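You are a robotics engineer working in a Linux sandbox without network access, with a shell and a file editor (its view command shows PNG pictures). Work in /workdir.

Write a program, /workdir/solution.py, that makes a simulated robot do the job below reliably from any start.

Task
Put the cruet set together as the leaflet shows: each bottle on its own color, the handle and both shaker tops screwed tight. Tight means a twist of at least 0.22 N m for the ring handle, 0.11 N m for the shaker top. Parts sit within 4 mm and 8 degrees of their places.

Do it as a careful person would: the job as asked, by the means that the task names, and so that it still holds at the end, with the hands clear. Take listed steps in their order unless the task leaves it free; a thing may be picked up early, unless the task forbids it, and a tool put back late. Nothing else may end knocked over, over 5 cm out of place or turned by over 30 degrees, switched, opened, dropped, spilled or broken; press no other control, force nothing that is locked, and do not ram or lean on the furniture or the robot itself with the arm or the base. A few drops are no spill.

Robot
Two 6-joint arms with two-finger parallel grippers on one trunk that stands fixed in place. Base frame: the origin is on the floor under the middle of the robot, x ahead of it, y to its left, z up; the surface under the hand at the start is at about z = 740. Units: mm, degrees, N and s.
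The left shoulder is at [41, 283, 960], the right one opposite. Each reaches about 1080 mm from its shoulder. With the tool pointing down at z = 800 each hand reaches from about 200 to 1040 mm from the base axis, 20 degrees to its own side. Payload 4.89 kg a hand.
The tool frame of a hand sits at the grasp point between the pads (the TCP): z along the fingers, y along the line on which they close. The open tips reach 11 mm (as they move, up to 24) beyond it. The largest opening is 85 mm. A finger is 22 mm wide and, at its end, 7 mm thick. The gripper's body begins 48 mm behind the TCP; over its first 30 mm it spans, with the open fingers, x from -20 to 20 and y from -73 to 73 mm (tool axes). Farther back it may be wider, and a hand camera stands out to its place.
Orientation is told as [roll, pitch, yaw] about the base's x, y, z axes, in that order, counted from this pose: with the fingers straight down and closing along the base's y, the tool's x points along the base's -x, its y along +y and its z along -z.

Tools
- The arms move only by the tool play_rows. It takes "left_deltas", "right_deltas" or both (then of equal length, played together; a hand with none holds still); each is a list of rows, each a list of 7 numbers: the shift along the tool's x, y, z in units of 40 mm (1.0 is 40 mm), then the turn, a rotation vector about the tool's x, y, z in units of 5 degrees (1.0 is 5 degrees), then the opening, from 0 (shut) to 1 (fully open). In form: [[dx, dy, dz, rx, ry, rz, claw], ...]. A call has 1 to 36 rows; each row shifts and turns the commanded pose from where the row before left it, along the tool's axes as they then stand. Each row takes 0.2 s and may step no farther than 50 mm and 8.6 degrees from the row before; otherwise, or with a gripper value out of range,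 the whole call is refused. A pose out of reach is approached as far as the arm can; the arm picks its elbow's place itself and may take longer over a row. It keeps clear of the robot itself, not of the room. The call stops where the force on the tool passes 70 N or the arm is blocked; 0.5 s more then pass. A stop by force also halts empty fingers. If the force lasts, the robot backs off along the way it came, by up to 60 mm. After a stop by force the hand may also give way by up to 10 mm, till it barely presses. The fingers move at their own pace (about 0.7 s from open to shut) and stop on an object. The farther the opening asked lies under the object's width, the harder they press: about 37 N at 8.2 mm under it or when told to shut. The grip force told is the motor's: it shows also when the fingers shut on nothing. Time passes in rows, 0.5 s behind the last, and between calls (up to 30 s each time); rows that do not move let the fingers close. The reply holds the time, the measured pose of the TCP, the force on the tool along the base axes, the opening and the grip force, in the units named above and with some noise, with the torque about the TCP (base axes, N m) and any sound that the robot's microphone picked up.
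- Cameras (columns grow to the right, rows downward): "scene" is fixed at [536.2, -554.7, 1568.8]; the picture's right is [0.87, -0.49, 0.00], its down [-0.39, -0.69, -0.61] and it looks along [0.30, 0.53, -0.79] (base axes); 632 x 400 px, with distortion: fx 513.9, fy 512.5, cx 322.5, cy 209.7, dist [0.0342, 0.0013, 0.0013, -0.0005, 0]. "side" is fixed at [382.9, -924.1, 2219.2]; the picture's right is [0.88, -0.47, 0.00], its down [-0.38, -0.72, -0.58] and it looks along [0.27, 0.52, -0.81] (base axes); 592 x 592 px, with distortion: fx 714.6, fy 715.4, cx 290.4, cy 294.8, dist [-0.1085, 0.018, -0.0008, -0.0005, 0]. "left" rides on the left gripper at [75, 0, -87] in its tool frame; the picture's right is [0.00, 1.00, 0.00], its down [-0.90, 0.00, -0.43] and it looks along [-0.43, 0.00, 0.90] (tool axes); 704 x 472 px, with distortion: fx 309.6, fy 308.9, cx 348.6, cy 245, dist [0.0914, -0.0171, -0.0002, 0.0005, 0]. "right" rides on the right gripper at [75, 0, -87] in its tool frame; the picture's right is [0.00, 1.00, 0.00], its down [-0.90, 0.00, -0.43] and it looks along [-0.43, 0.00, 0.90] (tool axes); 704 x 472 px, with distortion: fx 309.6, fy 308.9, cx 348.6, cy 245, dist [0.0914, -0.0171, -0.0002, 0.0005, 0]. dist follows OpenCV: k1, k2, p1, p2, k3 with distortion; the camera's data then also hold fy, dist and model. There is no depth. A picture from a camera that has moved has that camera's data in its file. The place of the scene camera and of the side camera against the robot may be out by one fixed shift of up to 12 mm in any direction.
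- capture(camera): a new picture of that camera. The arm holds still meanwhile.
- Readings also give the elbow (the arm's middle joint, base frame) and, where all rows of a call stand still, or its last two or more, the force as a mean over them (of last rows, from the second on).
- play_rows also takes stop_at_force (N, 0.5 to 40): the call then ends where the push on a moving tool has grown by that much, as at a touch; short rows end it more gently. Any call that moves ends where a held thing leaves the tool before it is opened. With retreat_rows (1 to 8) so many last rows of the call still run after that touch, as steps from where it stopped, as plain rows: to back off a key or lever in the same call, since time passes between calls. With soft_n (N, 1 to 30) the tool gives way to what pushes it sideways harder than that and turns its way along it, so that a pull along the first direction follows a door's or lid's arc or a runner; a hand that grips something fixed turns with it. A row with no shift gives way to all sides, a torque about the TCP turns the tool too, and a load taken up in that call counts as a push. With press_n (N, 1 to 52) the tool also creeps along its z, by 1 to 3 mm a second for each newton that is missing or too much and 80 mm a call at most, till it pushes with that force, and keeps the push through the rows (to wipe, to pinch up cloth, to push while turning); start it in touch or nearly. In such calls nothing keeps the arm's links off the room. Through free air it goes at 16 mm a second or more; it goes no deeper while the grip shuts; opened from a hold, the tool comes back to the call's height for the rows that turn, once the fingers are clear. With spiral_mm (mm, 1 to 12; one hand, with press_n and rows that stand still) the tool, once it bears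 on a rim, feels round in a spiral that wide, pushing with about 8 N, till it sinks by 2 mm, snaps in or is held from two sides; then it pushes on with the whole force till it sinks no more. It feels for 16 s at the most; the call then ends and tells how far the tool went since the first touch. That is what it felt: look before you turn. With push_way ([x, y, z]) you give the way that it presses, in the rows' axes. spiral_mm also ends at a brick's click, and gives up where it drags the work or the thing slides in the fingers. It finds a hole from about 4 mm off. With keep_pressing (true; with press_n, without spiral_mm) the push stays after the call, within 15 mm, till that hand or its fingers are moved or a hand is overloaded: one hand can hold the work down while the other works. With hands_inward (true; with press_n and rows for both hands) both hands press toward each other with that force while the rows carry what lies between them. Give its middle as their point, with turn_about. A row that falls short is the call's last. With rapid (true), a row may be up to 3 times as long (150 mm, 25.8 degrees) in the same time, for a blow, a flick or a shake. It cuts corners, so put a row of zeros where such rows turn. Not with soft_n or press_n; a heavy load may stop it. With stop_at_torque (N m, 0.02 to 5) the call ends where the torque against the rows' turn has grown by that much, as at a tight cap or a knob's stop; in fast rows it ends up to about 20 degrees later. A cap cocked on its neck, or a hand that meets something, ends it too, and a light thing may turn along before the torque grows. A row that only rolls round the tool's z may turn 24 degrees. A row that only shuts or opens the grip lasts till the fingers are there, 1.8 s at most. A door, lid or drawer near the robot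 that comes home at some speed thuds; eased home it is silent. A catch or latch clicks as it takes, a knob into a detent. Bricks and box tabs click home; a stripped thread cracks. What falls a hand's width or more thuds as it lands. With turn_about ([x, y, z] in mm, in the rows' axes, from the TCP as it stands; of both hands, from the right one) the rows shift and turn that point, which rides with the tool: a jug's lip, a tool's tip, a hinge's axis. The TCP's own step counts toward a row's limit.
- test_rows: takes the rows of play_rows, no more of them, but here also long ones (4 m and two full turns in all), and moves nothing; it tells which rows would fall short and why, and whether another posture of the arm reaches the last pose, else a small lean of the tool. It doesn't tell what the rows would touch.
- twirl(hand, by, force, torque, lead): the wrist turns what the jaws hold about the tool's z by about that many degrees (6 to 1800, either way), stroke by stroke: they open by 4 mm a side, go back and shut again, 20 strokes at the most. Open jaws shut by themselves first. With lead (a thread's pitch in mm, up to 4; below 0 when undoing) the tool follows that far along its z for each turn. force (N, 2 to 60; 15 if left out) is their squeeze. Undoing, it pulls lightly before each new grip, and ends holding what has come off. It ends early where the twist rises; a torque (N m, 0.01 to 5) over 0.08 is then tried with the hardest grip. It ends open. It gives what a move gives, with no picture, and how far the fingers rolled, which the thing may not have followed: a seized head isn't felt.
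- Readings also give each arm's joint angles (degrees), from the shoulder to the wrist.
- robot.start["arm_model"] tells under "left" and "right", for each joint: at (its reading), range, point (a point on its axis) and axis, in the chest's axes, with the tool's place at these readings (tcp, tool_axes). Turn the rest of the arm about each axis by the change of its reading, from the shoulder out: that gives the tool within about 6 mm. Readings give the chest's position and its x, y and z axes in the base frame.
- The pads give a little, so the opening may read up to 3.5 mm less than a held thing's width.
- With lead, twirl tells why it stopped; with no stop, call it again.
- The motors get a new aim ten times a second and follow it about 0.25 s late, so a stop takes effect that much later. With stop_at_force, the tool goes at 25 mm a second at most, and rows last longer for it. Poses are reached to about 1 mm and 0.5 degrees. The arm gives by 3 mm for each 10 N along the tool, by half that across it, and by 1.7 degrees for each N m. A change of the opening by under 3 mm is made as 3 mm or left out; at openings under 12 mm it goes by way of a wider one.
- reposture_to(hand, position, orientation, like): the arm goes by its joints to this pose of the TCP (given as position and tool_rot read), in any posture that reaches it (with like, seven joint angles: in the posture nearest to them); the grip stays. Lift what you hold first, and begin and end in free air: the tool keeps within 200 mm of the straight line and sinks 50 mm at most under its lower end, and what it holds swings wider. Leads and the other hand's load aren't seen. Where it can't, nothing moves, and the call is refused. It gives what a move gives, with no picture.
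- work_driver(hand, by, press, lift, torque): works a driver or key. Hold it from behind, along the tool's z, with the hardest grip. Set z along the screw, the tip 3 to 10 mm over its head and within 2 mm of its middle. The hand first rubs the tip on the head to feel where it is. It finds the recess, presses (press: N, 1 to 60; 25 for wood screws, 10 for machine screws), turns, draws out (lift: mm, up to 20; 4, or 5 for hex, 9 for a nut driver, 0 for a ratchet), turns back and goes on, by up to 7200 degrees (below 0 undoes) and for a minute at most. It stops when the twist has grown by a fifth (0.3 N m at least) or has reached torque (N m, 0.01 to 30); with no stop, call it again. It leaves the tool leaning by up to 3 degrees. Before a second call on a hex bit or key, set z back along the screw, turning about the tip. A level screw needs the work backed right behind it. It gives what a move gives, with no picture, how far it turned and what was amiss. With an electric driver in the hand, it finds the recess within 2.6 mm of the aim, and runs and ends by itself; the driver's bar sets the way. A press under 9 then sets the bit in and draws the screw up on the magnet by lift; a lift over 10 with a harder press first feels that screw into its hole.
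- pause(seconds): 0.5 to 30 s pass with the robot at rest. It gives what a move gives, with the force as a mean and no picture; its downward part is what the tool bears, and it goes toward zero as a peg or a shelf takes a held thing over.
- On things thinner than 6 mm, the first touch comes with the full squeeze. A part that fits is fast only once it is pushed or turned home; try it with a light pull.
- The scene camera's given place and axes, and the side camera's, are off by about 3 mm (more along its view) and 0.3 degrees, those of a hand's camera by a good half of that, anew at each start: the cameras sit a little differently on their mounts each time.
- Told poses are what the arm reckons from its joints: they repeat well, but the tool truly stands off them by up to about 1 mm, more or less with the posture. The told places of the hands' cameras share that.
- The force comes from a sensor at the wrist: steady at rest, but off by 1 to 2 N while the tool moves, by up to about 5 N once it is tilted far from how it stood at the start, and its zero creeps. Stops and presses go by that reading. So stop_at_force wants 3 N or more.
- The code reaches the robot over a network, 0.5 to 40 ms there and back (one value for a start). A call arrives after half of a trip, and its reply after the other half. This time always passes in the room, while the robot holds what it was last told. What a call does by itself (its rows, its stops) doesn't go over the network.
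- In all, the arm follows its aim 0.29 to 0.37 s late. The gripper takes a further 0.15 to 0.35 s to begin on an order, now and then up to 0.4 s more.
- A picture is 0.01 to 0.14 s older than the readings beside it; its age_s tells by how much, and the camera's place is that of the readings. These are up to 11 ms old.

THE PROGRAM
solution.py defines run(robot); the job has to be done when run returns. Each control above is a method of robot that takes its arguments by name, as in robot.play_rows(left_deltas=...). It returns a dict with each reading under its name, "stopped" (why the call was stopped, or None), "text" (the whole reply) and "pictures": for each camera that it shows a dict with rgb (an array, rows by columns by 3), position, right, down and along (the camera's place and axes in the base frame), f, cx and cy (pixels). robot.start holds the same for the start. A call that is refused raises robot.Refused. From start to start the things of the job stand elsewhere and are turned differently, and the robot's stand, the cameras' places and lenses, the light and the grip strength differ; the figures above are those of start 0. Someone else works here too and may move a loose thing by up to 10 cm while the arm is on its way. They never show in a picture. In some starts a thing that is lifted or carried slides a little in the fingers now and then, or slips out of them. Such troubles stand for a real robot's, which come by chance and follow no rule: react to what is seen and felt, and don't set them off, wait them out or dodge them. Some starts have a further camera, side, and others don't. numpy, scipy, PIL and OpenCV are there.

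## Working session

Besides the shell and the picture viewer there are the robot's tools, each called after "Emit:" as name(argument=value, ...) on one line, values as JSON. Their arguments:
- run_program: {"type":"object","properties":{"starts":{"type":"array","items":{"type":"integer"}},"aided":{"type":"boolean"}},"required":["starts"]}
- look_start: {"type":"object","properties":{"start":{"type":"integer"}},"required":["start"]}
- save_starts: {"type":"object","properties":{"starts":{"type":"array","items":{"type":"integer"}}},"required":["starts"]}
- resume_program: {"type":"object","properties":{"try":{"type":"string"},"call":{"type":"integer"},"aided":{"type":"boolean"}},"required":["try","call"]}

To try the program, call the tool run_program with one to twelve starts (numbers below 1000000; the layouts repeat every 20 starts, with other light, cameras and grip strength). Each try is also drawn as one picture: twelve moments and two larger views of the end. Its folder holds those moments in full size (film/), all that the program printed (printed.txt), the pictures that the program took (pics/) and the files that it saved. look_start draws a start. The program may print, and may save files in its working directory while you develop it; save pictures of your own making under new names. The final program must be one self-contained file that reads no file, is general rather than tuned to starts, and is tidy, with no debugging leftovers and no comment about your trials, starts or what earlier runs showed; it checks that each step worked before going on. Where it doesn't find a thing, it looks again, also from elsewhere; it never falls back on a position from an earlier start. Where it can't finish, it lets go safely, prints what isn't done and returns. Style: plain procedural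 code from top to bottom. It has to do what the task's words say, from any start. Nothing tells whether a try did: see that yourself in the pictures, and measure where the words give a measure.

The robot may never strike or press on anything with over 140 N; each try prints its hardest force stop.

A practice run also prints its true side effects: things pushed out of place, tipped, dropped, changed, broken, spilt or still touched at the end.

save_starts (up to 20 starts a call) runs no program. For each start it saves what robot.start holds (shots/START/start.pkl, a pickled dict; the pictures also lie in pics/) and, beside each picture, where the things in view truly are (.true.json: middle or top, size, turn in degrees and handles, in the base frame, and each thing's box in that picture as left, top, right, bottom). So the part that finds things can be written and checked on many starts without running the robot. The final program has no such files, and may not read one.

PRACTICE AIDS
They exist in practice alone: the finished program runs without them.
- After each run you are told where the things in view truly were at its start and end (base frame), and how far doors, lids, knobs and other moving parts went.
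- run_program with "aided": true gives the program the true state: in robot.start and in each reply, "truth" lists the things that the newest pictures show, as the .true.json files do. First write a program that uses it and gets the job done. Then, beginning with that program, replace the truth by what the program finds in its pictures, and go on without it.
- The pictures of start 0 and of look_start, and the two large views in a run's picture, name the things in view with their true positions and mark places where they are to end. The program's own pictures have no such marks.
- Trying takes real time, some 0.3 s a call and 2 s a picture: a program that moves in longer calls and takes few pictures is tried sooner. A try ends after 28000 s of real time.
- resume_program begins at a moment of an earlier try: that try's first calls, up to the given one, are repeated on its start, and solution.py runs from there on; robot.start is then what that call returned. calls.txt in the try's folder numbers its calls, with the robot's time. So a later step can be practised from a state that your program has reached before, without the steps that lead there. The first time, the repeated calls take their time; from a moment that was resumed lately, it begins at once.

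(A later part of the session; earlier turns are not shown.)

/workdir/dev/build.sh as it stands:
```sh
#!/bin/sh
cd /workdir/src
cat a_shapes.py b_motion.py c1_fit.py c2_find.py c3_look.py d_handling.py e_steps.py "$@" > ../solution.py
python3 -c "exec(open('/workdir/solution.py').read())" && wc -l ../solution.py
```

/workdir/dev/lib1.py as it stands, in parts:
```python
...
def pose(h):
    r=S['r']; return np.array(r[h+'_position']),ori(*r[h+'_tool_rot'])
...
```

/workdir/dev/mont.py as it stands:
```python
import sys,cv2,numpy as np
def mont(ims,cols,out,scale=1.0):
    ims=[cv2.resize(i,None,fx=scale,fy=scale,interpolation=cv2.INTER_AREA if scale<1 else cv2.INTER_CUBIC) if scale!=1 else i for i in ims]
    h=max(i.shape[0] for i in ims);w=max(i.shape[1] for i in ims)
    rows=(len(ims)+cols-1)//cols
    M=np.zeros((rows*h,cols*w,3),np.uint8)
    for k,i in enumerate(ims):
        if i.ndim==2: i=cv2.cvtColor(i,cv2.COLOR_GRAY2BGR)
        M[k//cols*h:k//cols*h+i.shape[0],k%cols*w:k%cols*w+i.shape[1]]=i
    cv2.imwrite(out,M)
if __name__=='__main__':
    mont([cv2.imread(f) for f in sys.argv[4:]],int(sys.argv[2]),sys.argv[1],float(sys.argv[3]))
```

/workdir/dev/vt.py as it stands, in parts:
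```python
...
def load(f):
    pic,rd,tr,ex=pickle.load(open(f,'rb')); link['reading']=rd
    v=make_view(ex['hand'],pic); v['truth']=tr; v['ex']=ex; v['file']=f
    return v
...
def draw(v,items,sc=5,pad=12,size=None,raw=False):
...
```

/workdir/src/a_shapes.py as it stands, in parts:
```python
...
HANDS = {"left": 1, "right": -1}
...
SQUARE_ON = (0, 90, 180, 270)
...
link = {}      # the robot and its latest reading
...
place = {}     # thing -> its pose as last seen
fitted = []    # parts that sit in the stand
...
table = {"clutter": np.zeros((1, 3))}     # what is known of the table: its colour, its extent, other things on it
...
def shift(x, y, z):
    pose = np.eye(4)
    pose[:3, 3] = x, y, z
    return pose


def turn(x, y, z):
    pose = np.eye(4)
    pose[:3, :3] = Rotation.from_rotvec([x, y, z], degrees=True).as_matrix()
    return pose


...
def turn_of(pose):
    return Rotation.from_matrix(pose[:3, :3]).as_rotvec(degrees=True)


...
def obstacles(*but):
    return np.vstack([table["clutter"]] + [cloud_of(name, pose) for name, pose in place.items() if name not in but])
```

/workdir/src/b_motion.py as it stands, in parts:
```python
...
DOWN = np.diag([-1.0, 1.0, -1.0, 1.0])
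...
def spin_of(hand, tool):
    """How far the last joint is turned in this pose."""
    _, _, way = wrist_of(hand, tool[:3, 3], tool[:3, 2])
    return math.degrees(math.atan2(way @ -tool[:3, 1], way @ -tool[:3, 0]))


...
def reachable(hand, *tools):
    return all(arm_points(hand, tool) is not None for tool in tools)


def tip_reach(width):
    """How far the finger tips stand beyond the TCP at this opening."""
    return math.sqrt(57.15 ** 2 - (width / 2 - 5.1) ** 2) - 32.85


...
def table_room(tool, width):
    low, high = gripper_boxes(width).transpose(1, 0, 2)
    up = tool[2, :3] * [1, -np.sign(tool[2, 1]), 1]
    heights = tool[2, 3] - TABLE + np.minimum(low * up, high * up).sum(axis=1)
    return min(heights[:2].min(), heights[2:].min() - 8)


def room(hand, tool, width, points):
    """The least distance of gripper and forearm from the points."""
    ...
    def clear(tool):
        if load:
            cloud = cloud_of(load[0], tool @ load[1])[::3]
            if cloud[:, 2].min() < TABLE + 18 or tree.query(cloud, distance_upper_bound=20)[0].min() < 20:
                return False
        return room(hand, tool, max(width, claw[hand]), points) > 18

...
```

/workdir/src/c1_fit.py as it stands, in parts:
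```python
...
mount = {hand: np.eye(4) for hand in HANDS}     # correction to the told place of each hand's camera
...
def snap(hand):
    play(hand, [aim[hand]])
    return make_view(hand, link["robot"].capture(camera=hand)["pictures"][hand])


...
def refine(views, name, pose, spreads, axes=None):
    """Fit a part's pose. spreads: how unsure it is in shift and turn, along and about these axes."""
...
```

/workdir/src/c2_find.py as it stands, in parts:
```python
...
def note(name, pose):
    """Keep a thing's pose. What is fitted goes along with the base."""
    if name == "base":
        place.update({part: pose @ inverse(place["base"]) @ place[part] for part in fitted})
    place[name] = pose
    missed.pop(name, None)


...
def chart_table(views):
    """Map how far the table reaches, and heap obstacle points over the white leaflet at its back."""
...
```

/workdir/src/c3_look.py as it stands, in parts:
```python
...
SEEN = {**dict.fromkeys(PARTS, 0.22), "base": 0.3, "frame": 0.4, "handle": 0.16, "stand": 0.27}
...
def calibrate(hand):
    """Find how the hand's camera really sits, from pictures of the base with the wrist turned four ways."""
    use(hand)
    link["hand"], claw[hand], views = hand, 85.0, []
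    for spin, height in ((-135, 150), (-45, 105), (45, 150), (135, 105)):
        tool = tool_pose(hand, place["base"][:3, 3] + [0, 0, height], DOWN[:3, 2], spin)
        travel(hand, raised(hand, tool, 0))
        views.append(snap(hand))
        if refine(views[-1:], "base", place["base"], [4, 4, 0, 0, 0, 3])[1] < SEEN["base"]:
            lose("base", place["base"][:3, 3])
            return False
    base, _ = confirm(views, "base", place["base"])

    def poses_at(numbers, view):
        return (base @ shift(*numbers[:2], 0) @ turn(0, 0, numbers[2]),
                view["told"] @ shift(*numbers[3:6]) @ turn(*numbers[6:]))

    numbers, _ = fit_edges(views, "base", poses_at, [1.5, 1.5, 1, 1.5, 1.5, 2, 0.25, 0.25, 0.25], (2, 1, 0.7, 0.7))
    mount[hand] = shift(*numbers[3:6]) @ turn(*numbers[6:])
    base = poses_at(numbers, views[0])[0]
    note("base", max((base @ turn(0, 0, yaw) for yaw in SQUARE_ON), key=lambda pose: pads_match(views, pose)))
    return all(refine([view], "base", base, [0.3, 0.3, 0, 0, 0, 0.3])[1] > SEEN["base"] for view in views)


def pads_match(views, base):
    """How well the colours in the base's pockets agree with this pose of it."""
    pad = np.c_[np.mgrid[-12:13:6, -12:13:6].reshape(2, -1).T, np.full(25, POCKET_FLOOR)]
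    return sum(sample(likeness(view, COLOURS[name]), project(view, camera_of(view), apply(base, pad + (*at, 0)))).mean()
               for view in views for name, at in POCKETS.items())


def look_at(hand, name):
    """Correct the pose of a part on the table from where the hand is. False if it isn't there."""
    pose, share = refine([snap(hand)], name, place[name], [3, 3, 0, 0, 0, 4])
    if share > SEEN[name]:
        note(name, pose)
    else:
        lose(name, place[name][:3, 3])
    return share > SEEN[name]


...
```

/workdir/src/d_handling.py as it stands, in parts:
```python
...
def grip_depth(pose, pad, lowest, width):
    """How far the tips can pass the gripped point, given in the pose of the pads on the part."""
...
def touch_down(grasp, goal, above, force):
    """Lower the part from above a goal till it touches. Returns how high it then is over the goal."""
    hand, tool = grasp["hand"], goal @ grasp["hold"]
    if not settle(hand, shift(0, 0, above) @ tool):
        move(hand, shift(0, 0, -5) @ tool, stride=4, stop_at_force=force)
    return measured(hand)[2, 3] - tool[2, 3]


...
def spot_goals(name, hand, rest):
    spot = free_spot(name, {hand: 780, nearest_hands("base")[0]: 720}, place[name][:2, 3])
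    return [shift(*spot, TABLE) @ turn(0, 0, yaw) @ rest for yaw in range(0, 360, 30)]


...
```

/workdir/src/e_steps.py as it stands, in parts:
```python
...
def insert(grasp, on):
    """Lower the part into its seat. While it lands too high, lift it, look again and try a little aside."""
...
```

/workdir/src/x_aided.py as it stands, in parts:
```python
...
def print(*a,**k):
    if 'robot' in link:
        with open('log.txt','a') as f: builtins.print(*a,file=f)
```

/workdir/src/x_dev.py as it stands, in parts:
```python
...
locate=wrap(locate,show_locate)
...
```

Emit:
run_program(starts=[23,24], aided=true)

```text
start 23: the program ran to its end; ended at 259 s after 146 calls; force stops 0; side effects: none; picture: runs/017_start23/film.png
truly, at the start (base frame, mm): cruet stand base middle [773.0, 67.0, 782.0], turned 29.0 degrees; bottle frame middle [648.0, 327.0, 750.0], turned 13.0 degrees; oil cruet middle [950.0, 311.0, 790.0], turned -178.0 degrees; cruet stopper middle [961.0, 361.0, 760.0], turned -149.0 degrees; vinegar cruet middle [934.0, -273.0, 790.0], turned 109.0 degrees; cruet stopper middle [934.0, 237.0, 760.0], turned 107.0 degrees; salt shaker middle [949.0, 36.0, 779.0], turned -101.0 degrees; pepper shaker middle [947.0, 116.0, 779.0], turned 165.0 degrees; ring handle middle [951.0, 565.0, 749.0], turned 157.0 degrees; shaker top middle [851.0, -91.0, 751.0], turned -153.0 degrees; shaker top middle [621.0, -119.0, 751.0], turned -111.0 degrees; stopper holder middle [820.0, 500.0, 751.0], turned -90.0 degrees
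truly, at the end (base frame, mm): cruet stand base middle [691.0, 21.0, 782.0], turned 75.0 degrees; bottle frame middle [648.0, 327.0, 750.0], turned 13.0 degrees; oil cruet middle [950.0, 311.0, 790.0], turned -178.0 degrees; cruet stopper middle [961.0, 361.0, 760.0], turned -149.0 degrees; vinegar cruet middle [934.0, -273.0, 790.0], turned 109.0 degrees; cruet stopper middle [934.0, 237.0, 760.0], turned 107.0 degrees; salt shaker middle [949.0, 36.0, 779.0], turned -101.0 degrees; pepper shaker middle [947.0, 116.0, 779.0], turned 165.0 degrees; ring handle middle [951.0, 565.0, 749.0], turned 157.0 degrees; shaker top middle [851.0, -91.0, 751.0], turned -153.0 degrees; shaker top middle [621.0, -119.0, 751.0], turned -111.0 degrees
Not done: setting out the base; the frame on the post; the ring handle screwed tight; the pepper bottle on its blue field; the salt bottle on its white field; the vinegar bottle on its red field; the oil bottle on its green field; the salt shaker's top screwed tight; the pepper shaker's top screwed tight; the oil cruet's stopper; the vinegar cruet's stopper

start 24: the program ran to its end; ended at 205 s after 115 calls; force stops 0; side effects: none; picture: runs/017_start24/film.png
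truly, at the start (base frame, mm): cruet stand base middle [862.0, 47.0, 782.0], turned -89.0 degrees; bottle frame middle [794.0, 251.0, 750.0], turned 172.0 degrees; oil cruet middle [781.0, -370.0, 790.0], turned -41.0 degrees; cruet stopper middle [623.0, 286.0, 760.0], turned -40.0 degrees; vinegar cruet middle [752.0, -123.0, 790.0], turned 84.0 degrees; cruet stopper middle [684.0, 63.0, 760.0], turned -28.0 degrees; salt shaker middle [714.0, 5.0, 779.0], turned -80.0 degrees; pepper shaker middle [790.0, -267.0, 779.0], turned -126.0 degrees; ring handle middle [987.0, 110.0, 749.0], turned -163.0 degrees; shaker top middle [810.0, -60.0, 751.0], turned -107.0 degrees; shaker top middle [752.0, -50.0, 751.0], turned 104.0 degrees; stopper holder middle [820.0, 400.0, 751.0], turned -90.0 degrees
truly, at the end (base frame, mm): cruet stand base middle [571.0, 149.0, 782.0], turned -105.0 degrees; bottle frame middle [794.0, 251.0, 750.0], turned 172.0 degrees; oil cruet middle [781.0, -370.0, 790.0], turned -41.0 degrees; cruet stopper middle [623.0, 286.0, 760.0], turned -40.0 degrees; vinegar cruet middle [752.0, -123.0, 790.0], turned 84.0 degrees; cruet stopper middle [684.0, 63.0, 760.0], turned -28.0 degrees; salt shaker middle [714.0, 5.0, 779.0], turned -80.0 degrees; pepper shaker middle [790.0, -267.0, 779.0], turned -126.0 degrees; ring handle middle [987.0, 110.0, 749.0], turned -163.0 degrees; shaker top middle [810.0, -60.0, 751.0], turned -107.0 degrees; shaker top middle [752.0, -50.0, 751.0], turned 104.0 degrees
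Not done: setting out the base; the frame on the post; the ring handle screwed tight; the pepper bottle on its blue field; the salt bottle on its white field; the vinegar bottle on its red field; the oil bottle on its green field; the salt shaker's top screwed tight; the pepper shaker's top screwed tight; the oil cruet's stopper; the vinegar cruet's stopper
```

```bash
cd /workdir/runs; head -42 017_start23/log.txt | cut -c1-170; sed -n 13,32p 017_start24/log.txt | cut -c1-170
```

```text
30 locate oil [947.0, 310.0, 740.0] err[-2.7, -1.1, 0.0] lean 0/0 0:0.44*0.61 cpu4
30 locate pepper [947.0, 115.0, 740.0] err[-0.2, -0.8, 0.0] lean 0/0 0:0.37*0.48 90:0.42*0.23 90:0.43*0.18 
30 locate vinegar [935.0, -275.0, 740.0] err[0.5, -1.9, 0.0] lean 0/0 0:0.40*0.66 90:0.41*0.11 90:0.41*0.11 
30 locate base [772.0, 66.0, 740.0] err[-0.8, -1.1, 0.0] lean 0/0 0:0.83*0.51 
30 locate frame [647.0, 326.0, 740.0] err[-1.4, -1.2, 0.5] lean 0/0 0:0.82*0.53 
30 locate salt [948.0, 35.0, 740.0] err[-0.6, -1.5, 0.0] lean 0/0 0:0.37*0.43 0:0.26*0.23 90:0.42*0.12 
30 locate holder [816.0, 497.0, 740.0]  0:0.46*0.75 
30 locate handle [929.0, 524.0, 754.0] err[-5.6, -2.3, -0.2] lean 97/97 97:0.58*0.34 0:0.35*0.16 97:0.32*0.17 
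30 locate top1 [851.0, -93.0, 740.0] err[0.4, -2.0, 0.0] lean 0/0 0:0.71*0.60 
30 locate top2 [621.0, -121.0, 740.0] err[-0.1, -1.9, 0.0] lean 0/0 0:0.65*0.62 
30 locate stopper1 [959.0, 360.0, 740.0] err[-2.2, -1.1, 0.5] lean 0/0 0:0.53*0.43 0:0.51*0.37 
30 locate stopper2 [932.0, 236.0, 740.0] err[-2.3, -0.6, 0.5] lean 0/0 0:0.51*0.37 0:0.30*0.06 
68      look_at p9 base 0.40 d [-0.5, 0.7, 0.0] [0.0, 0.0, -0.2] err[-1.3, -0.4, 0.0] lean 0/0
79 pick_up ('base', 'left', True, 'tilt', 0, 'cost', 6.5, 'w', 10.0) 
82      look_in_hand p10 base 0.53 d [-0.3, -1.3, -2.3] [-0.4, -0.3, 0.2] err[-0.9, -1.6, -2.1] lean 0/0
87 touch_down ('base', -1.8, [0.1, 0.1, -10.8]) 
90 put_down ('base', True, [690.0, 20.0, 740.0], 0) 
96      calibrate p11 base 0.36 d [1.8, 2.3, 0.0] [0.0, 0.0, 0.1] err[0.8, 1.3, 0.0] lean 0/0
100      calibrate p12 base 0.33 d [-0.8, 1.6, 0.0] [0.0, 0.0, 0.1] err[-1.8, 0.6, 0.0] lean 0/0
105      calibrate p13 base 0.37 d [-0.6, -0.4, 0.0] [0.0, 0.0, 0.6] err[-1.6, -1.4, 0.0] lean 0/0
109      calibrate p14 base 0.28 d [2.3, -0.5, 0.0] [0.0, 0.0, 0.2] err[1.3, -1.5, 0.0] lean 0/0
109 lose ('base', [690.0, 20.0, 740.0]) 
109 calibrate ('left', False, [0.0, 0.0, 0.0], [0.0, 0.0, 0.0]) 
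124 locate base [690.0, 20.0, 740.0] err[-1.3, -0.6, 0.0] lean 0/0 0:0.82*0.41 
132      calibrate p18 base 0.37 d [2.0, 1.9, 0.0] [0.0, 0.0, 0.0] err[0.7, 1.3, 0.0] lean 0/0
136      calibrate p19 base 0.37 d [-0.3, 1.3, 0.0] [0.0, 0.0, -0.0] err[-1.6, 0.7, 0.0] lean 0/0
141      calibrate p20 base 0.36 d [-0.2, -0.9, 0.0] [0.0, 0.0, 0.4] err[-1.5, -1.6, 0.0] lean 0/0
145      calibrate p21 base 0.28 d [2.5, -1.3, 0.0] [0.0, 0.0, 0.2] err[1.2, -2.0, 0.0] lean 0/0
145 lose ('base', [690.0, 20.0, 740.0]) 
145 calibrate ('left', False, [0.0, 0.0, 0.0], [0.0, 0.0, 0.0]) 
159 locate base [690.0, 20.0, 740.0] err[-1.3, -0.8, 0.0] lean 0/0 0:0.82*0.43 
168      calibrate p25 base 0.36 d [2.1, 2.0, 0.0] [0.0, 0.0, -0.1] err[0.7, 1.2, 0.0] lean 0/0
172      calibrate p26 base 0.36 d [-0.4, 1.5, 0.0] [0.0, 0.0, -0.1] err[-1.8, 0.7, 0.0] lean 0/0
176      calibrate p27 base 0.36 d [-0.3, -0.8, 0.0] [0.0, 0.0, 0.4] err[-1.6, -1.6, 0.0] lean 0/0
181      calibrate p28 base 0.27 d [2.6, -1.1, 0.0] [0.0, 0.0, -0.1] err[1.3, -1.9, 0.0] lean 0/0
181 lose ('base', [690.0, 20.0, 740.0]) 
181 calibrate ('left', False, [0.0, 0.0, 0.0], [0.0, 0.0, 0.0]) 
195 locate base [690.0, 21.0, 740.0] err[-1.3, -0.5, 0.0] lean 0/0 0:0.82*0.41 
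204      calibrate p32 base 0.35 d [2.0, 1.6, 0.0] [0.0, 0.0, -0.0] err[0.7, 1.2, 0.0] lean 0/0
208      calibrate p33 base 0.39 d [-0.9, 1.1, 0.0] [0.0, 0.0, -0.1] err[-2.1, 0.7, 0.0] lean 0/0
212      calibrate p34 base 0.37 d [-0.3, -1.1, 0.0] [0.0, 0.0, 0.4] err[-1.6, -1.5, 0.0] lean 0/0
217      calibrate p35 base 0.27 d [2.3, -1.4, 0.0] [0.0, 0.0, 0.2] err[1.0, -1.9, 0.0] lean 0/0
71      look_at p9 base 0.40 d [-0.7, 1.9, 0.0] [0.0, 0.0, -0.0] err[-0.8, 0.9, 0.0] lean 0/0
84 pick_up ('base', 'left', True, 'tilt', 0, 'cost', 6.0, 'w', 9.9) 
90      look_in_hand p10 base 0.56 d [-0.7, 1.3, 2.2] [0.3, 0.1, -0.1] err[-1.7, 2.2, 3.1] lean 0/1
95 touch_down ('base', 3.2, [-0.2, -0.1, -11.4]) 
98 put_down ('base', True, [570.0, 150.0, 740.0], 0) 
104      calibrate p11 base 0.29 d [1.6, -2.8, 0.0] [0.0, 0.0, -0.0] err[0.6, -1.8, 0.0] lean 0/0
104 lose ('base', [570.0, 150.0, 740.0]) 
104 calibrate ('left', False, [0.0, 0.0, 0.0], [0.0, 0.0, 0.0]) 
116 locate base [571.0, 149.0, 740.0] err[0.3, -0.0, 0.0] lean 0/0 0:0.75*0.42 
125      calibrate p15 base 0.34 d [-0.0, -2.0, 0.0] [0.0, 0.0, -0.5] err[0.3, -2.0, 0.0] lean 0/0
129      calibrate p16 base 0.25 d [0.4, 0.5, 0.0] [0.0, 0.0, 1.0] err[0.8, 0.5, 0.0] lean 0/0
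129 lose ('base', [571.0, 149.0, 740.0]) 
129 calibrate ('left', False, [0.0, 0.0, 0.0], [0.0, 0.0, 0.0]) 
140 locate base [571.0, 149.0, 740.0] err[0.1, -0.0, -0.0] lean 0/0 0:0.77*0.41 
148      calibrate p20 base 0.32 d [0.5, -1.9, 0.0] [0.0, 0.0, -0.2] err[0.6, -1.9, -0.0] lean 0/0
153      calibrate p21 base 0.25 d [1.3, 0.3, 0.0] [0.0, 0.0, 1.1] err[1.4, 0.2, -0.0] lean 0/0
153 lose ('base', [571.0, 149.0, 740.0]) 
153 calibrate ('left', False, [0.0, 0.0, 0.0], [0.0, 0.0, 0.0]) 
164 locate base [571.0, 149.0, 740.0] err[0.2, -0.1, 0.0] lean 0/0 0:0.77*0.42 
173      calibrate p25 base 0.33 d [0.4, -1.9, 0.0] [0.0, 0.0, -0.4] err[0.5, -2.0, 0.0] lean 0/0
```

```bash
cd /workdir/src; python3 - <<'E'
s=open('c3_look.py').read()
s=s.replace('''[4, 4, 0, 0, 0, 3])[1] < SEEN["base"]''','''[4, 4, 2.5, 0.3, 0.3, 3])[1] < SEEN["base"]''')
s=s.replace('''    pose, share = refine([snap(hand)], name, place[name], [3, 3, 0, 0, 0, 4])
    if share > SEEN[name]:
''','''    pose, share = refine([snap(hand)], name, place[name], [3, 3, 2.5 if name == "base" else 0, 0, 0, 4])
    if share > SEEN[name]:
        pose[2, 3] = place[name][2, 3]
''')
open('c3_look.py','w').write(s)
s=open('d_handling.py').read()
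s=s.replace('shift(0, 0, -5) @ tool, stride=4','shift(0, 0, -8) @ tool, stride=4')
open('d_handling.py','w').write(s)
E
cd ../dev; cat > rp.py <<'E'
"""replay helpers: full source with saved pictures"""
import os,sys; os.environ['SRC']='a_shapes.py b_motion.py c1_fit.py c2_find.py c3_look.py d_handling.py e_steps.py'
from vt import *
def restore(v):
    ex=v['ex']; place.clear(); place.update(ex['place']); fitted[:]=ex['fitted']; mount.update(ex['mount']); table.update({h:t for h,t in ex['table'].items() if t is not None}); link['hand']=ex['hand']
def pic(run,n): return load(glob.glob(f'/workdir/runs/{run}/p{n:03d}_*.pkl')[0])
E
cat > /tmp/s7.py <<'E'
import sys; sys.path.insert(0,'/workdir/dev')
from rp import *
import vt
vs=[pic('017_start23',n) for n in (11,12,13,14)]; restore(vs[0])
print([round(refine([v],'base',place['base'],[4,4,2.5,.3,.3,3])[1],2) for v in vs])
it=iter(vs); vt.snap=lambda h: next(it); vt.use=vt.travel=lambda *a:None
print(calibrate('left'),mount['left'][:3,3],turn_of(mount['left']),place['base'][:3,3],turn_of(place['base']))
print([round(refine([v],'base',place['base'],[.3,.3,0,0,0,.3])[1],2) for v in vs],[round(pads_match(vs,place['base']@turn(0,0,a)),1) for a in SQUARE_ON])
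for n in (9,11,16,21):
    v=pic('017_start24',n); restore(v); print(round(refine([v],'base',place['base'],[4,4,2.5,.3,.3,3])[1],2))
E
export OMP_NUM_THREADS=1; python3 /tmp/s7.py; ./build.sh x_dev.py
```

```text
[np.float64(0.61), np.float64(0.62), np.float64(0.58), np.float64(0.61)]
True [ 1.04  0.59 -1.69] [-0.25  0.01 -0.04] [690.8   20.73 740.  ] [ 0.    0.   75.33]
[np.float64(0.61), np.float64(0.6), np.float64(0.57), np.float64(0.61)] [np.float32(15.0), np.float32(0.1), np.float32(0.2), np.float32(0.1)]
0.6
0.55
0.61
0.61
1341 ../solution.py
```

Emit:
run_program(starts=[23,24,21,30], aided=true)

```text
start 23: the program ran to its end; ended at 934 s after 581 calls; force stops 0; side effects: none; picture: runs/018_start23/film.png
truly, at the start (base frame, mm): cruet stand base middle [773.0, 67.0, 782.0], turned 29.0 degrees; bottle frame middle [648.0, 327.0, 750.0], turned 13.0 degrees; oil cruet middle [950.0, 311.0, 790.0], turned -178.0 degrees; cruet stopper middle [961.0, 361.0, 760.0], turned -149.0 degrees; vinegar cruet middle [934.0, -273.0, 790.0], turned 109.0 degrees; cruet stopper middle [934.0, 237.0, 760.0], turned 107.0 degrees; salt shaker middle [949.0, 36.0, 779.0], turned -101.0 degrees; pepper shaker middle [947.0, 116.0, 779.0], turned 165.0 degrees; ring handle middle [951.0, 565.0, 749.0], turned 157.0 degrees; shaker top middle [851.0, -91.0, 751.0], turned -153.0 degrees; shaker top middle [621.0, -119.0, 751.0], turned -111.0 degrees; stopper holder middle [820.0, 500.0, 751.0], turned -90.0 degrees
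truly, at the end (base frame, mm): cruet stand base middle [691.0, 22.0, 782.0], turned 75.0 degrees; bottle frame middle [691.0, 22.0, 800.0], turned -16.0 degrees; oil cruet middle [650.0, -3.0, 802.0], turned -105.0 degrees; cruet stopper middle [650.0, -3.0, 858.0], turned -150.0 degrees; vinegar cruet middle [666.0, 63.0, 802.0], turned -105.0 degrees; cruet stopper middle [667.0, 62.0, 858.0], turned 65.0 degrees; salt shaker middle [715.0, -20.0, 791.0], turned -19.0 degrees; pepper shaker middle [733.0, 45.0, 791.0], turned 72.0 degrees; ring handle middle [691.0, 22.0, 853.0], turned 152.0 degrees; shaker top middle [715.0, -20.0, 829.0], turned -69.0 degrees; shaker top middle [733.0, 45.0, 829.0], turned -101.0 degrees
The cruet set is together.

start 24: the program ran to its end; ended at 913 s after 534 calls; force stops 0; side effects: none; picture: runs/018_start24/film.png
truly, at the start (base frame, mm): cruet stand base middle [862.0, 47.0, 782.0], turned -89.0 degrees; bottle frame middle [794.0, 251.0, 750.0], turned 172.0 degrees; oil cruet middle [781.0, -370.0, 790.0], turned -41.0 degrees; cruet stopper middle [623.0, 286.0, 760.0], turned -40.0 degrees; vinegar cruet middle [752.0, -123.0, 790.0], turned 84.0 degrees; cruet stopper middle [684.0, 63.0, 760.0], turned -28.0 degrees; salt shaker middle [714.0, 5.0, 779.0], turned -80.0 degrees; pepper shaker middle [790.0, -267.0, 779.0], turned -126.0 degrees; ring handle middle [987.0, 110.0, 749.0], turned -163.0 degrees; shaker top middle [810.0, -60.0, 751.0], turned -107.0 degrees; shaker top middle [752.0, -50.0, 751.0], turned 104.0 degrees; stopper holder middle [820.0, 400.0, 751.0], turned -90.0 degrees
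truly, at the end (base frame, mm): cruet stand base middle [571.0, 148.0, 782.0], turned -105.0 degrees; bottle frame middle [572.0, 148.0, 800.0], turned 165.0 degrees; oil cruet middle [613.0, 171.0, 802.0], turned 75.0 degrees; cruet stopper middle [614.0, 171.0, 858.0], turned -23.0 degrees; vinegar cruet middle [595.0, 106.0, 802.0], turned 165.0 degrees; cruet stopper middle [595.0, 106.0, 858.0], turned -60.0 degrees; salt shaker middle [547.0, 190.0, 791.0], turned -19.0 degrees; pepper shaker middle [530.0, 124.0, 791.0], turned -19.0 degrees; ring handle middle [571.0, 148.0, 853.0], turned -15.0 degrees; shaker top middle [530.0, 124.0, 829.0], turned -81.0 degrees; shaker top middle [547.0, 190.0, 829.0], turned -169.0 degrees
The cruet set is together.

start 21: the program ran to its end; ended at 679 s after 293 calls; force stops 0; side effects: none; picture: runs/018_start21/film.png
truly, at the start (base frame, mm): cruet stand base middle [834.0, -131.0, 782.0], turned -87.0 degrees; bottle frame middle [778.0, 58.0, 750.0], turned 0.0 degrees; oil cruet middle [949.0, -74.0, 790.0], turned -117.0 degrees; cruet stopper middle [592.0, 171.0, 760.0], turned 122.0 degrees; vinegar cruet middle [770.0, -304.0, 790.0], turned 31.0 degrees; cruet stopper middle [882.0, 120.0, 760.0], turned -32.0 degrees; salt shaker middle [686.0, -246.0, 779.0], turned 144.0 degrees; pepper shaker middle [664.0, -63.0, 779.0], turned 18.0 degrees; ring handle middle [651.0, 255.0, 749.0], turned 25.0 degrees; shaker top middle [897.0, -581.0, 751.0], turned -113.0 degrees; shaker top middle [908.0, -263.0, 751.0], turned 126.0 degrees; stopper holder middle [820.0, 250.0, 751.0], turned -90.0 degrees
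truly, at the end (base frame, mm): cruet stand base middle [569.0, 42.0, 782.0], turned -60.0 degrees; bottle frame middle [569.0, 42.0, 800.0], turned 30.0 degrees; oil cruet middle [949.0, -74.0, 790.0], turned -117.0 degrees; cruet stopper middle [592.0, 171.0, 760.0], turned 122.0 degrees; vinegar cruet middle [770.0, -304.0, 790.0], turned 31.0 degrees; cruet stopper middle [882.0, 120.0, 760.0], turned -32.0 degrees; salt shaker middle [686.0, -246.0, 779.0], turned 144.0 degrees; pepper shaker middle [692.0, -10.0, 758.0], turned -83.0 degrees; ring handle middle [569.0, 42.0, 853.0], turned 139.0 degrees; shaker top middle [897.0, -581.0, 751.0], turned -113.0 degrees; shaker top middle [908.0, -263.0, 751.0], turned 126.0 degrees
Not done: the pepper bottle on its blue field; the salt bottle on its white field; the vinegar bottle on its red field; the oil bottle on its green field; the salt shaker's top screwed tight; the pepper shaker's top screwed tight; the oil cruet's stopper; the vinegar cruet's stopper

start 30: the program ran to its end; ended at 956 s after 618 calls; force stops 0; side effects: none; picture: runs/018_start30/film.png
truly, at the start (base frame, mm): cruet stand base middle [867.0, 12.0, 782.0], turned 178.0 degrees; bottle frame middle [651.0, 153.0, 750.0], turned 4.0 degrees; oil cruet middle [785.0, -176.0, 790.0], turned 19.0 degrees; cruet stopper middle [905.0, 412.0, 760.0], turned 0.0 degrees; vinegar cruet middle [721.0, -22.0, 790.0], turned -162.0 degrees; cruet stopper middle [971.0, -8.0, 760.0], turned -152.0 degrees; salt shaker middle [667.0, -91.0, 779.0], turned 148.0 degrees; pepper shaker middle [802.0, -270.0, 779.0], turned 71.0 degrees; ring handle middle [900.0, 244.0, 749.0], turned -98.0 degrees; shaker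 top middle [896.0, -264.0, 751.0], turned -164.0 degrees; shaker top middle [975.0, -198.0, 751.0], turned -100.0 degrees; stopper holder middle [820.0, 350.0, 751.0], turned -90.0 degrees
truly, at the end (base frame, mm): cruet stand base middle [570.0, -218.0, 782.0], turned 135.0 degrees; bottle frame middle [570.0, -218.0, 800.0], turned 44.0 degrees; oil cruet middle [570.0, -265.0, 802.0], turned -46.0 degrees; cruet stopper middle [570.0, -266.0, 858.0], turned -78.0 degrees; vinegar cruet middle [521.0, -218.0, 802.0], turned -136.0 degrees; cruet stopper middle [522.0, -218.0, 858.0], turned -179.0 degrees; salt shaker middle [618.0, -218.0, 791.0], turned 131.0 degrees; pepper shaker middle [570.0, -170.0, 791.0], turned 131.0 degrees; ring handle middle [570.0, -218.0, 853.0], turned -59.0 degrees; shaker top middle [570.0, -170.0, 829.0], turned -92.0 degrees; shaker top middle [618.0, -218.0, 829.0], turned -104.0 degrees
The cruet set is together.
```

```bash
cd /workdir/runs; grep -v "calibrate p" 018_start21/log.txt | sed -n '13,75p' | cut -c1-165
```

```text
65      look_at p9 base 0.57 d [1.2, -1.5, -3.7] [0.0, 0.0, 0.1] err[1.7, -2.3, -3.7] lean 0/0
79 pick_up ('base', 'right', True, 'tilt', 0, 'cost', 7.1, 'w', 10.1) 
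85      look_in_hand p10 base 0.48 d [0.2, -1.6, -3.9] [-0.5, -0.2, -0.0] err[2.3, -1.6, -3.9] lean 1/0
91 touch_down ('base', -3.4, [-0.1, 0.1, -10.5]) 
94 put_down ('base', True, [570.0, 40.0, 740.0], 0) 
119 calibrate ('left', True, [-1.0, 0.6, -4.0], [0.1, 0.12, 0.08]) 
146 calibrate ('right', True, [1.3, 0.6, -3.5], [-0.18, 0.15, 0.0]) 
155      look_at p19 frame 0.69 d [0.2, -1.1, 0.0] [0.0, 0.0, 0.1] err[0.5, -0.1, 0.5] lean 0/0
169 pick_up ('frame', 'right', True, 'tilt', 0, 'cost', 6.9, 'w', 25.0) 
174      look_in_hand p20 frame 0.64 d [-0.4, -0.5, -0.2] [-0.2, -0.1, 0.1] err[0.6, -1.0, -0.6] lean 0/0
174      look_at_stand p20 base 0.58 d [0.2, -0.0, -0.2] [0.0, 0.0, -0.0] err[1.4, -0.5, -0.2] lean 0/0
179 touch_down ('frame', -0.5, [-0.4, -0.3, 1.1]) 
179 insert ('frame', True) 
183      look_at_stand p21 frame 0.62 d [-0.3, -0.2, 0.3] [0.0, -0.0, 0.0] err[0.1, -0.7, -0.5] lean 0/0
183      look_at_stand p21 base 0.51 d [0.3, 0.2, 0.0] [0.0, -0.0, -0.0] err[1.4, -0.5, 0.0] lean 0/0
183      sits p21 frame 0.63 d [-0.0, 0.0, 0.1] [-0.2, -0.1, -0.0] err[0.1, -0.7, -0.4] lean 0/0
183 sits ('frame', True) 
183 plan_fitting ('handle', 'none') 
194      look_at p22 handle 0.26 d [3.1, 1.4, 0.0] [-0.0, 0.0, 3.3] err[0.8, 0.1, -0.2] lean 97/97
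205 pick_up ('handle', 'left', True, 'tilt', 49, 'cost', 18.8, 'w', 24.2) 
212      look_in_hand p23 handle 0.29 d [-0.0, 0.0, -0.3] [0.1, -0.1, -0.0] err[1.0, 3.0, 0.5] lean 0/3
216 touch_down ('handle', 0.1, [1.4, -0.9, -1.0]) 
220 put_down ('handle', True, [630.0, 290.0, 740.0], 0) 
220 set_out ('handle', True) 
225      look_at p24 handle 0.39 d [0.2, 0.3, 0.0] [0.0, 0.0, 0.8] err[0.2, 0.3, 0.0] lean 0/0
239 pick_up ('handle', 'left', True, 'tilt', 0, 'cost', 5.3, 'w', 7.4) 
243      look_in_hand p25 handle 0.47 d [0.6, -0.2, -0.2] [-0.4, -0.7, -0.0] err[1.5, 0.8, -0.9] lean 1/1
243      look_at_stand p25 frame 0.56 d [-0.2, 0.5, 0.0] [0.0, 0.0, -0.4] err[-0.1, -0.2, -0.4] lean 0/0
243      look_at_stand p25 base 0.52 d [-0.3, -0.1, 0.0] [-0.0, 0.0, 0.1] err[1.0, -0.1, 0.1] lean 0/0
249 touch_down ('handle', 3.1, [-1.1, -0.4, -0.6]) 
249 insert ('handle', True) 
400 screw ('handle', True, 'stroke', 180.0, [-0.02, 0.09, 0.13, 0.16, 0.22, 0.27, 0.35]) 
404      look_at_stand p26 frame 0.52 d [-0.3, -0.2, 0.3] [0.0, 0.0, -0.2] err[-0.4, -0.5, 1.0] lean 0/0
404      look_at_stand p26 base 0.48 d [0.1, 0.0, 0.0] [-0.0, -0.0, 0.0] err[-0.2, -0.4, 0.4] lean 0/0
404      sits p26 handle 0.45 d [0.3, 0.2, 0.1] [-0.1, 0.1, 0.4] err[-0.1, -0.2, 0.5] lean 0/0
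404 sits ('handle', True) 
408      look_at p27 pepper 0.48 d [0.5, 1.0, 0.0] [0.0, 0.0, -1.6] err[0.5, -0.5, 0.0] lean 0/0
423 pick_up ('pepper', 'left', True, 'tilt', 8, 'cost', 8.8, 'w', 35.9) 
424   !! left stopped in row 5 (left hand): the held thing left the tool; the comman [] [662.4, -56.0, 923.9] 3.5
424 insert ('pepper', False) 
424 lose ('pepper', [662.0, -56.0, 924.0]) 
428 put_down ('pepper', False, [720.0, 130.0, 740.0], 0) 
439 locate pepper [698.0, -49.0, 758.0] err[-32.5, -43.5, 0.0] lean 90/90 90:0.72*0.47 90:0.70*0.28 0:0.37*0.12 
439 plan_fitting ('pepper', 'none') 
439 lose ('pepper', [698.0, -49.0, 758.0]) 
439 set_out ('pepper', False) cpu14
467 locate pepper [698.0, -49.0, 758.0] err[-32.7, -43.5, 0.0] lean 90/90 90:0.79*0.42 90:0.74*0.27 0:0.44*0.14 
467 plan_fitting ('pepper', 'none') 
467 lose ('pepper', [698.0, -49.0, 758.0]) 
467 set_out ('pepper', False) cpu14
496 locate pepper [698.0, -49.0, 758.0] err[-32.7, -43.5, 0.0] lean 90/90 90:0.78*0.42 90:0.74*0.27 0:0.43*0.16 
496 plan_fitting ('pepper', 'none') 
496 lose ('pepper', [698.0, -49.0, 758.0]) 
496 set_out ('pepper', False) cpu13
524 locate pepper [698.0, -49.0, 758.0] err[-32.7, -43.6, -0.0] lean 90/90 90:0.78*0.41 90:0.74*0.27 0:0.43*0.15 
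524 plan_fitting ('pepper', 'none') 
524 lose ('pepper', [698.0, -49.0, 758.0]) 
524 set_out ('pepper', False) cpu13
552 locate pepper [698.0, -49.0, 758.0] err[-32.6, -43.4, 0.0] lean 90/90 90:0.78*0.42 90:0.74*0.27 0:0.43*0.15 
552 plan_fitting ('pepper', 'none') 
552 lose ('pepper', [698.0, -49.0, 758.0]) 
552 set_out ('pepper', False) cpu14
581 locate pepper [698.0, -49.0, 758.0] err[-32.4, -43.4, 0.0] lean 90/90 90:0.78*0.40 90:0.74*0.27 0:0.43*0.14 
```

```bash
cd /workdir/runs; for r in 23 24 30; do echo == $r; grep -E "touch_down|screw|!!|lose|False|none|cpu" 018_start$r/log.txt | sed -E "s/, \[[-0-9., ]*\]\) *$/)/" | cut -c1-200 | awk '/touch_down/{printf "%s%s ",$3,$4; next} {print ""; printf "%s ",$0} END{print ""}'; done
```

```text
== 23

30 locate oil [947.0, 310.0, 740.0] err[-2.7, -1.3, 0.0] lean 0/0 0:0.42*0.62 cpu4 ('base',-2.0) ('frame',-0.0) 
176 plan_fitting ('handle', 'none')  ('handle',-0.0) 
209 plan_fitting ('handle', 'none')  ('handle',-0.0) ('handle',2.4) 
416 screw ('handle', True, 'stroke', 180.0) ('pepper',-0.0) ('salt',0.1) ('vinegar',0.2) ('oil',-1.3) ('top1',3.8) 
684 screw ('top1', True, 'stroke', 84.0) ('top2',4.5) 
808 screw ('top2', True, 'stroke', 81.0) 
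811 plan_fitting ('stopper1', 'none')  ('stopper1',-0.2) ('stopper1',11.7) ('stopper2',12.5) ('stopper2',10.9) 
== 24
('base',3.2) ('frame',17.0) ('frame',-0.1) 
192 plan_fitting ('handle', 'none')  
198 pick_up ('handle', 'left', False, 'tilt', 49, 'cost', 20.1, 'w', 43.9)  
198 set_out ('handle', False)  
198 plan_fitting ('handle', 'none')  ('handle',0.7) ('handle',2.3) 
392 screw ('handle', True, 'stroke', 180.0) ('pepper',0.1) ('salt',-0.2) ('vinegar',0.2) ('oil',-0.1) ('top1',3.7) 
680 screw ('top1', True, 'stroke', 81.0) ('top2',3.8) 
816 screw ('top2', True, 'stroke', 81.0) ('stopper1',10.7) ('stopper2',11.2) 
== 30
('base',-1.7) ('frame',-0.2) 
171 plan_fitting ('handle', 'none')  ('handle',1.5) ('handle',12.1) ('handle',3.7) 
381 screw ('handle', True, 'stroke', 180.0) ('pepper',-0.4) ('salt',0.5) ('vinegar',0.9) ('oil',0.4) 
521 plan_fitting ('top1', 'none')  
540 lose ('top1') 
540 pick_up ('top1', 'right', False, 'tilt', 8, 'cost', 8.6, 'w', 49.7)  
540 set_out ('top1', False)  
551 plan_fitting ('top1', 'none')  ('top1',-0.8) ('top1',4.0) 
697 screw ('top1', True, 'stroke', 78.0) ('top2',5.4) 
822 screw ('top2', True, 'stroke', 84.0) ('stopper1',11.1) 
877 plan_fitting ('stopper2', 'none')  ('stopper2',-0.1) ('stopper2',10.8) 
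```

```bash
cd /workdir/dev; cat > /tmp/s8.py <<'E'
import sys; sys.path.insert(0,'/workdir/dev')
from rp import *
import vt
vs=[pic('018_start21',n) for n in range(1,9)]; restore(pic('018_start21',9)); chart_table(vs)
vs=[pic('018_start21',n) for n in (28,29,30)]; print([os.path.basename(v['file']) for v in vs]); restore(vs[0])
P=locate(vs,(np.array([480,-236]),np.array([840,124])),'pepper'); note('pepper',P); print(P)
for hand in HANDS:
    st=spot_goals('pepper',hand,np.eye(4)); print(hand,st[0][:3,3])
pts=obstacles('pepper')
for way in SQUARE_ON:
  for slant in range(-136,137,8):
    pad=shift(0,0,57)@turn(0,0,way)@turn(0,slant,0)@DOWN
    d=grip_depth(P,pad,46,36); d2=grip_depth(st[0],pad,46,36)
    if d>0.5 and d2>0.5:
        tool=P@pad@shift(0,0,min(d,11)-tip_reach(36))
        print(way,slant,round(d,1),round(d2,1),[(h,reachable(h,tool),round(spin_of(h,tool)),round(room(h,tool,46,pts),1),round(table_room(tool,46),1)) for h in HANDS])
mont([draw(v,[('pepper',P)],size=400,pad=120) for v in vs],3,'m1.png')
E
export OMP_NUM_THREADS=1; python3 /tmp/s8.py
```

```text
['p028_find.pkl', 'p029_find.pkl', 'p030_find.pkl']
[[ -0.99   0.    -0.15 698.27]
 [ -0.15  -0.     0.99 -48.79]
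 [  0.     1.     0.   758.  ]
 [  0.     0.     0.     1.  ]]
left [720. 130. 740.]
right [ 540. -120.  740.]
90 40 12.6 5.1 [('left', True, -65, np.float64(0.0), np.float64(1.6)), ('right', True, -130, np.float64(0.0), np.float64(1.6))]
90 48 12.3 4.2 [('left', True, -66, np.float64(0.0), np.float64(3.5)), ('right', True, -124, np.float64(0.0), np.float64(3.5))]
270 -48 12.3 4.2 [('left', True, 114, np.float64(0.0), np.float64(3.5)), ('right', True, 56, np.float64(0.0), np.float64(3.5))]
270 -40 12.6 5.1 [('left', True, 115, np.float64(0.0), np.float64(3.4)), ('right', True, 50, np.float64(0.0), np.float64(3.4))]
```

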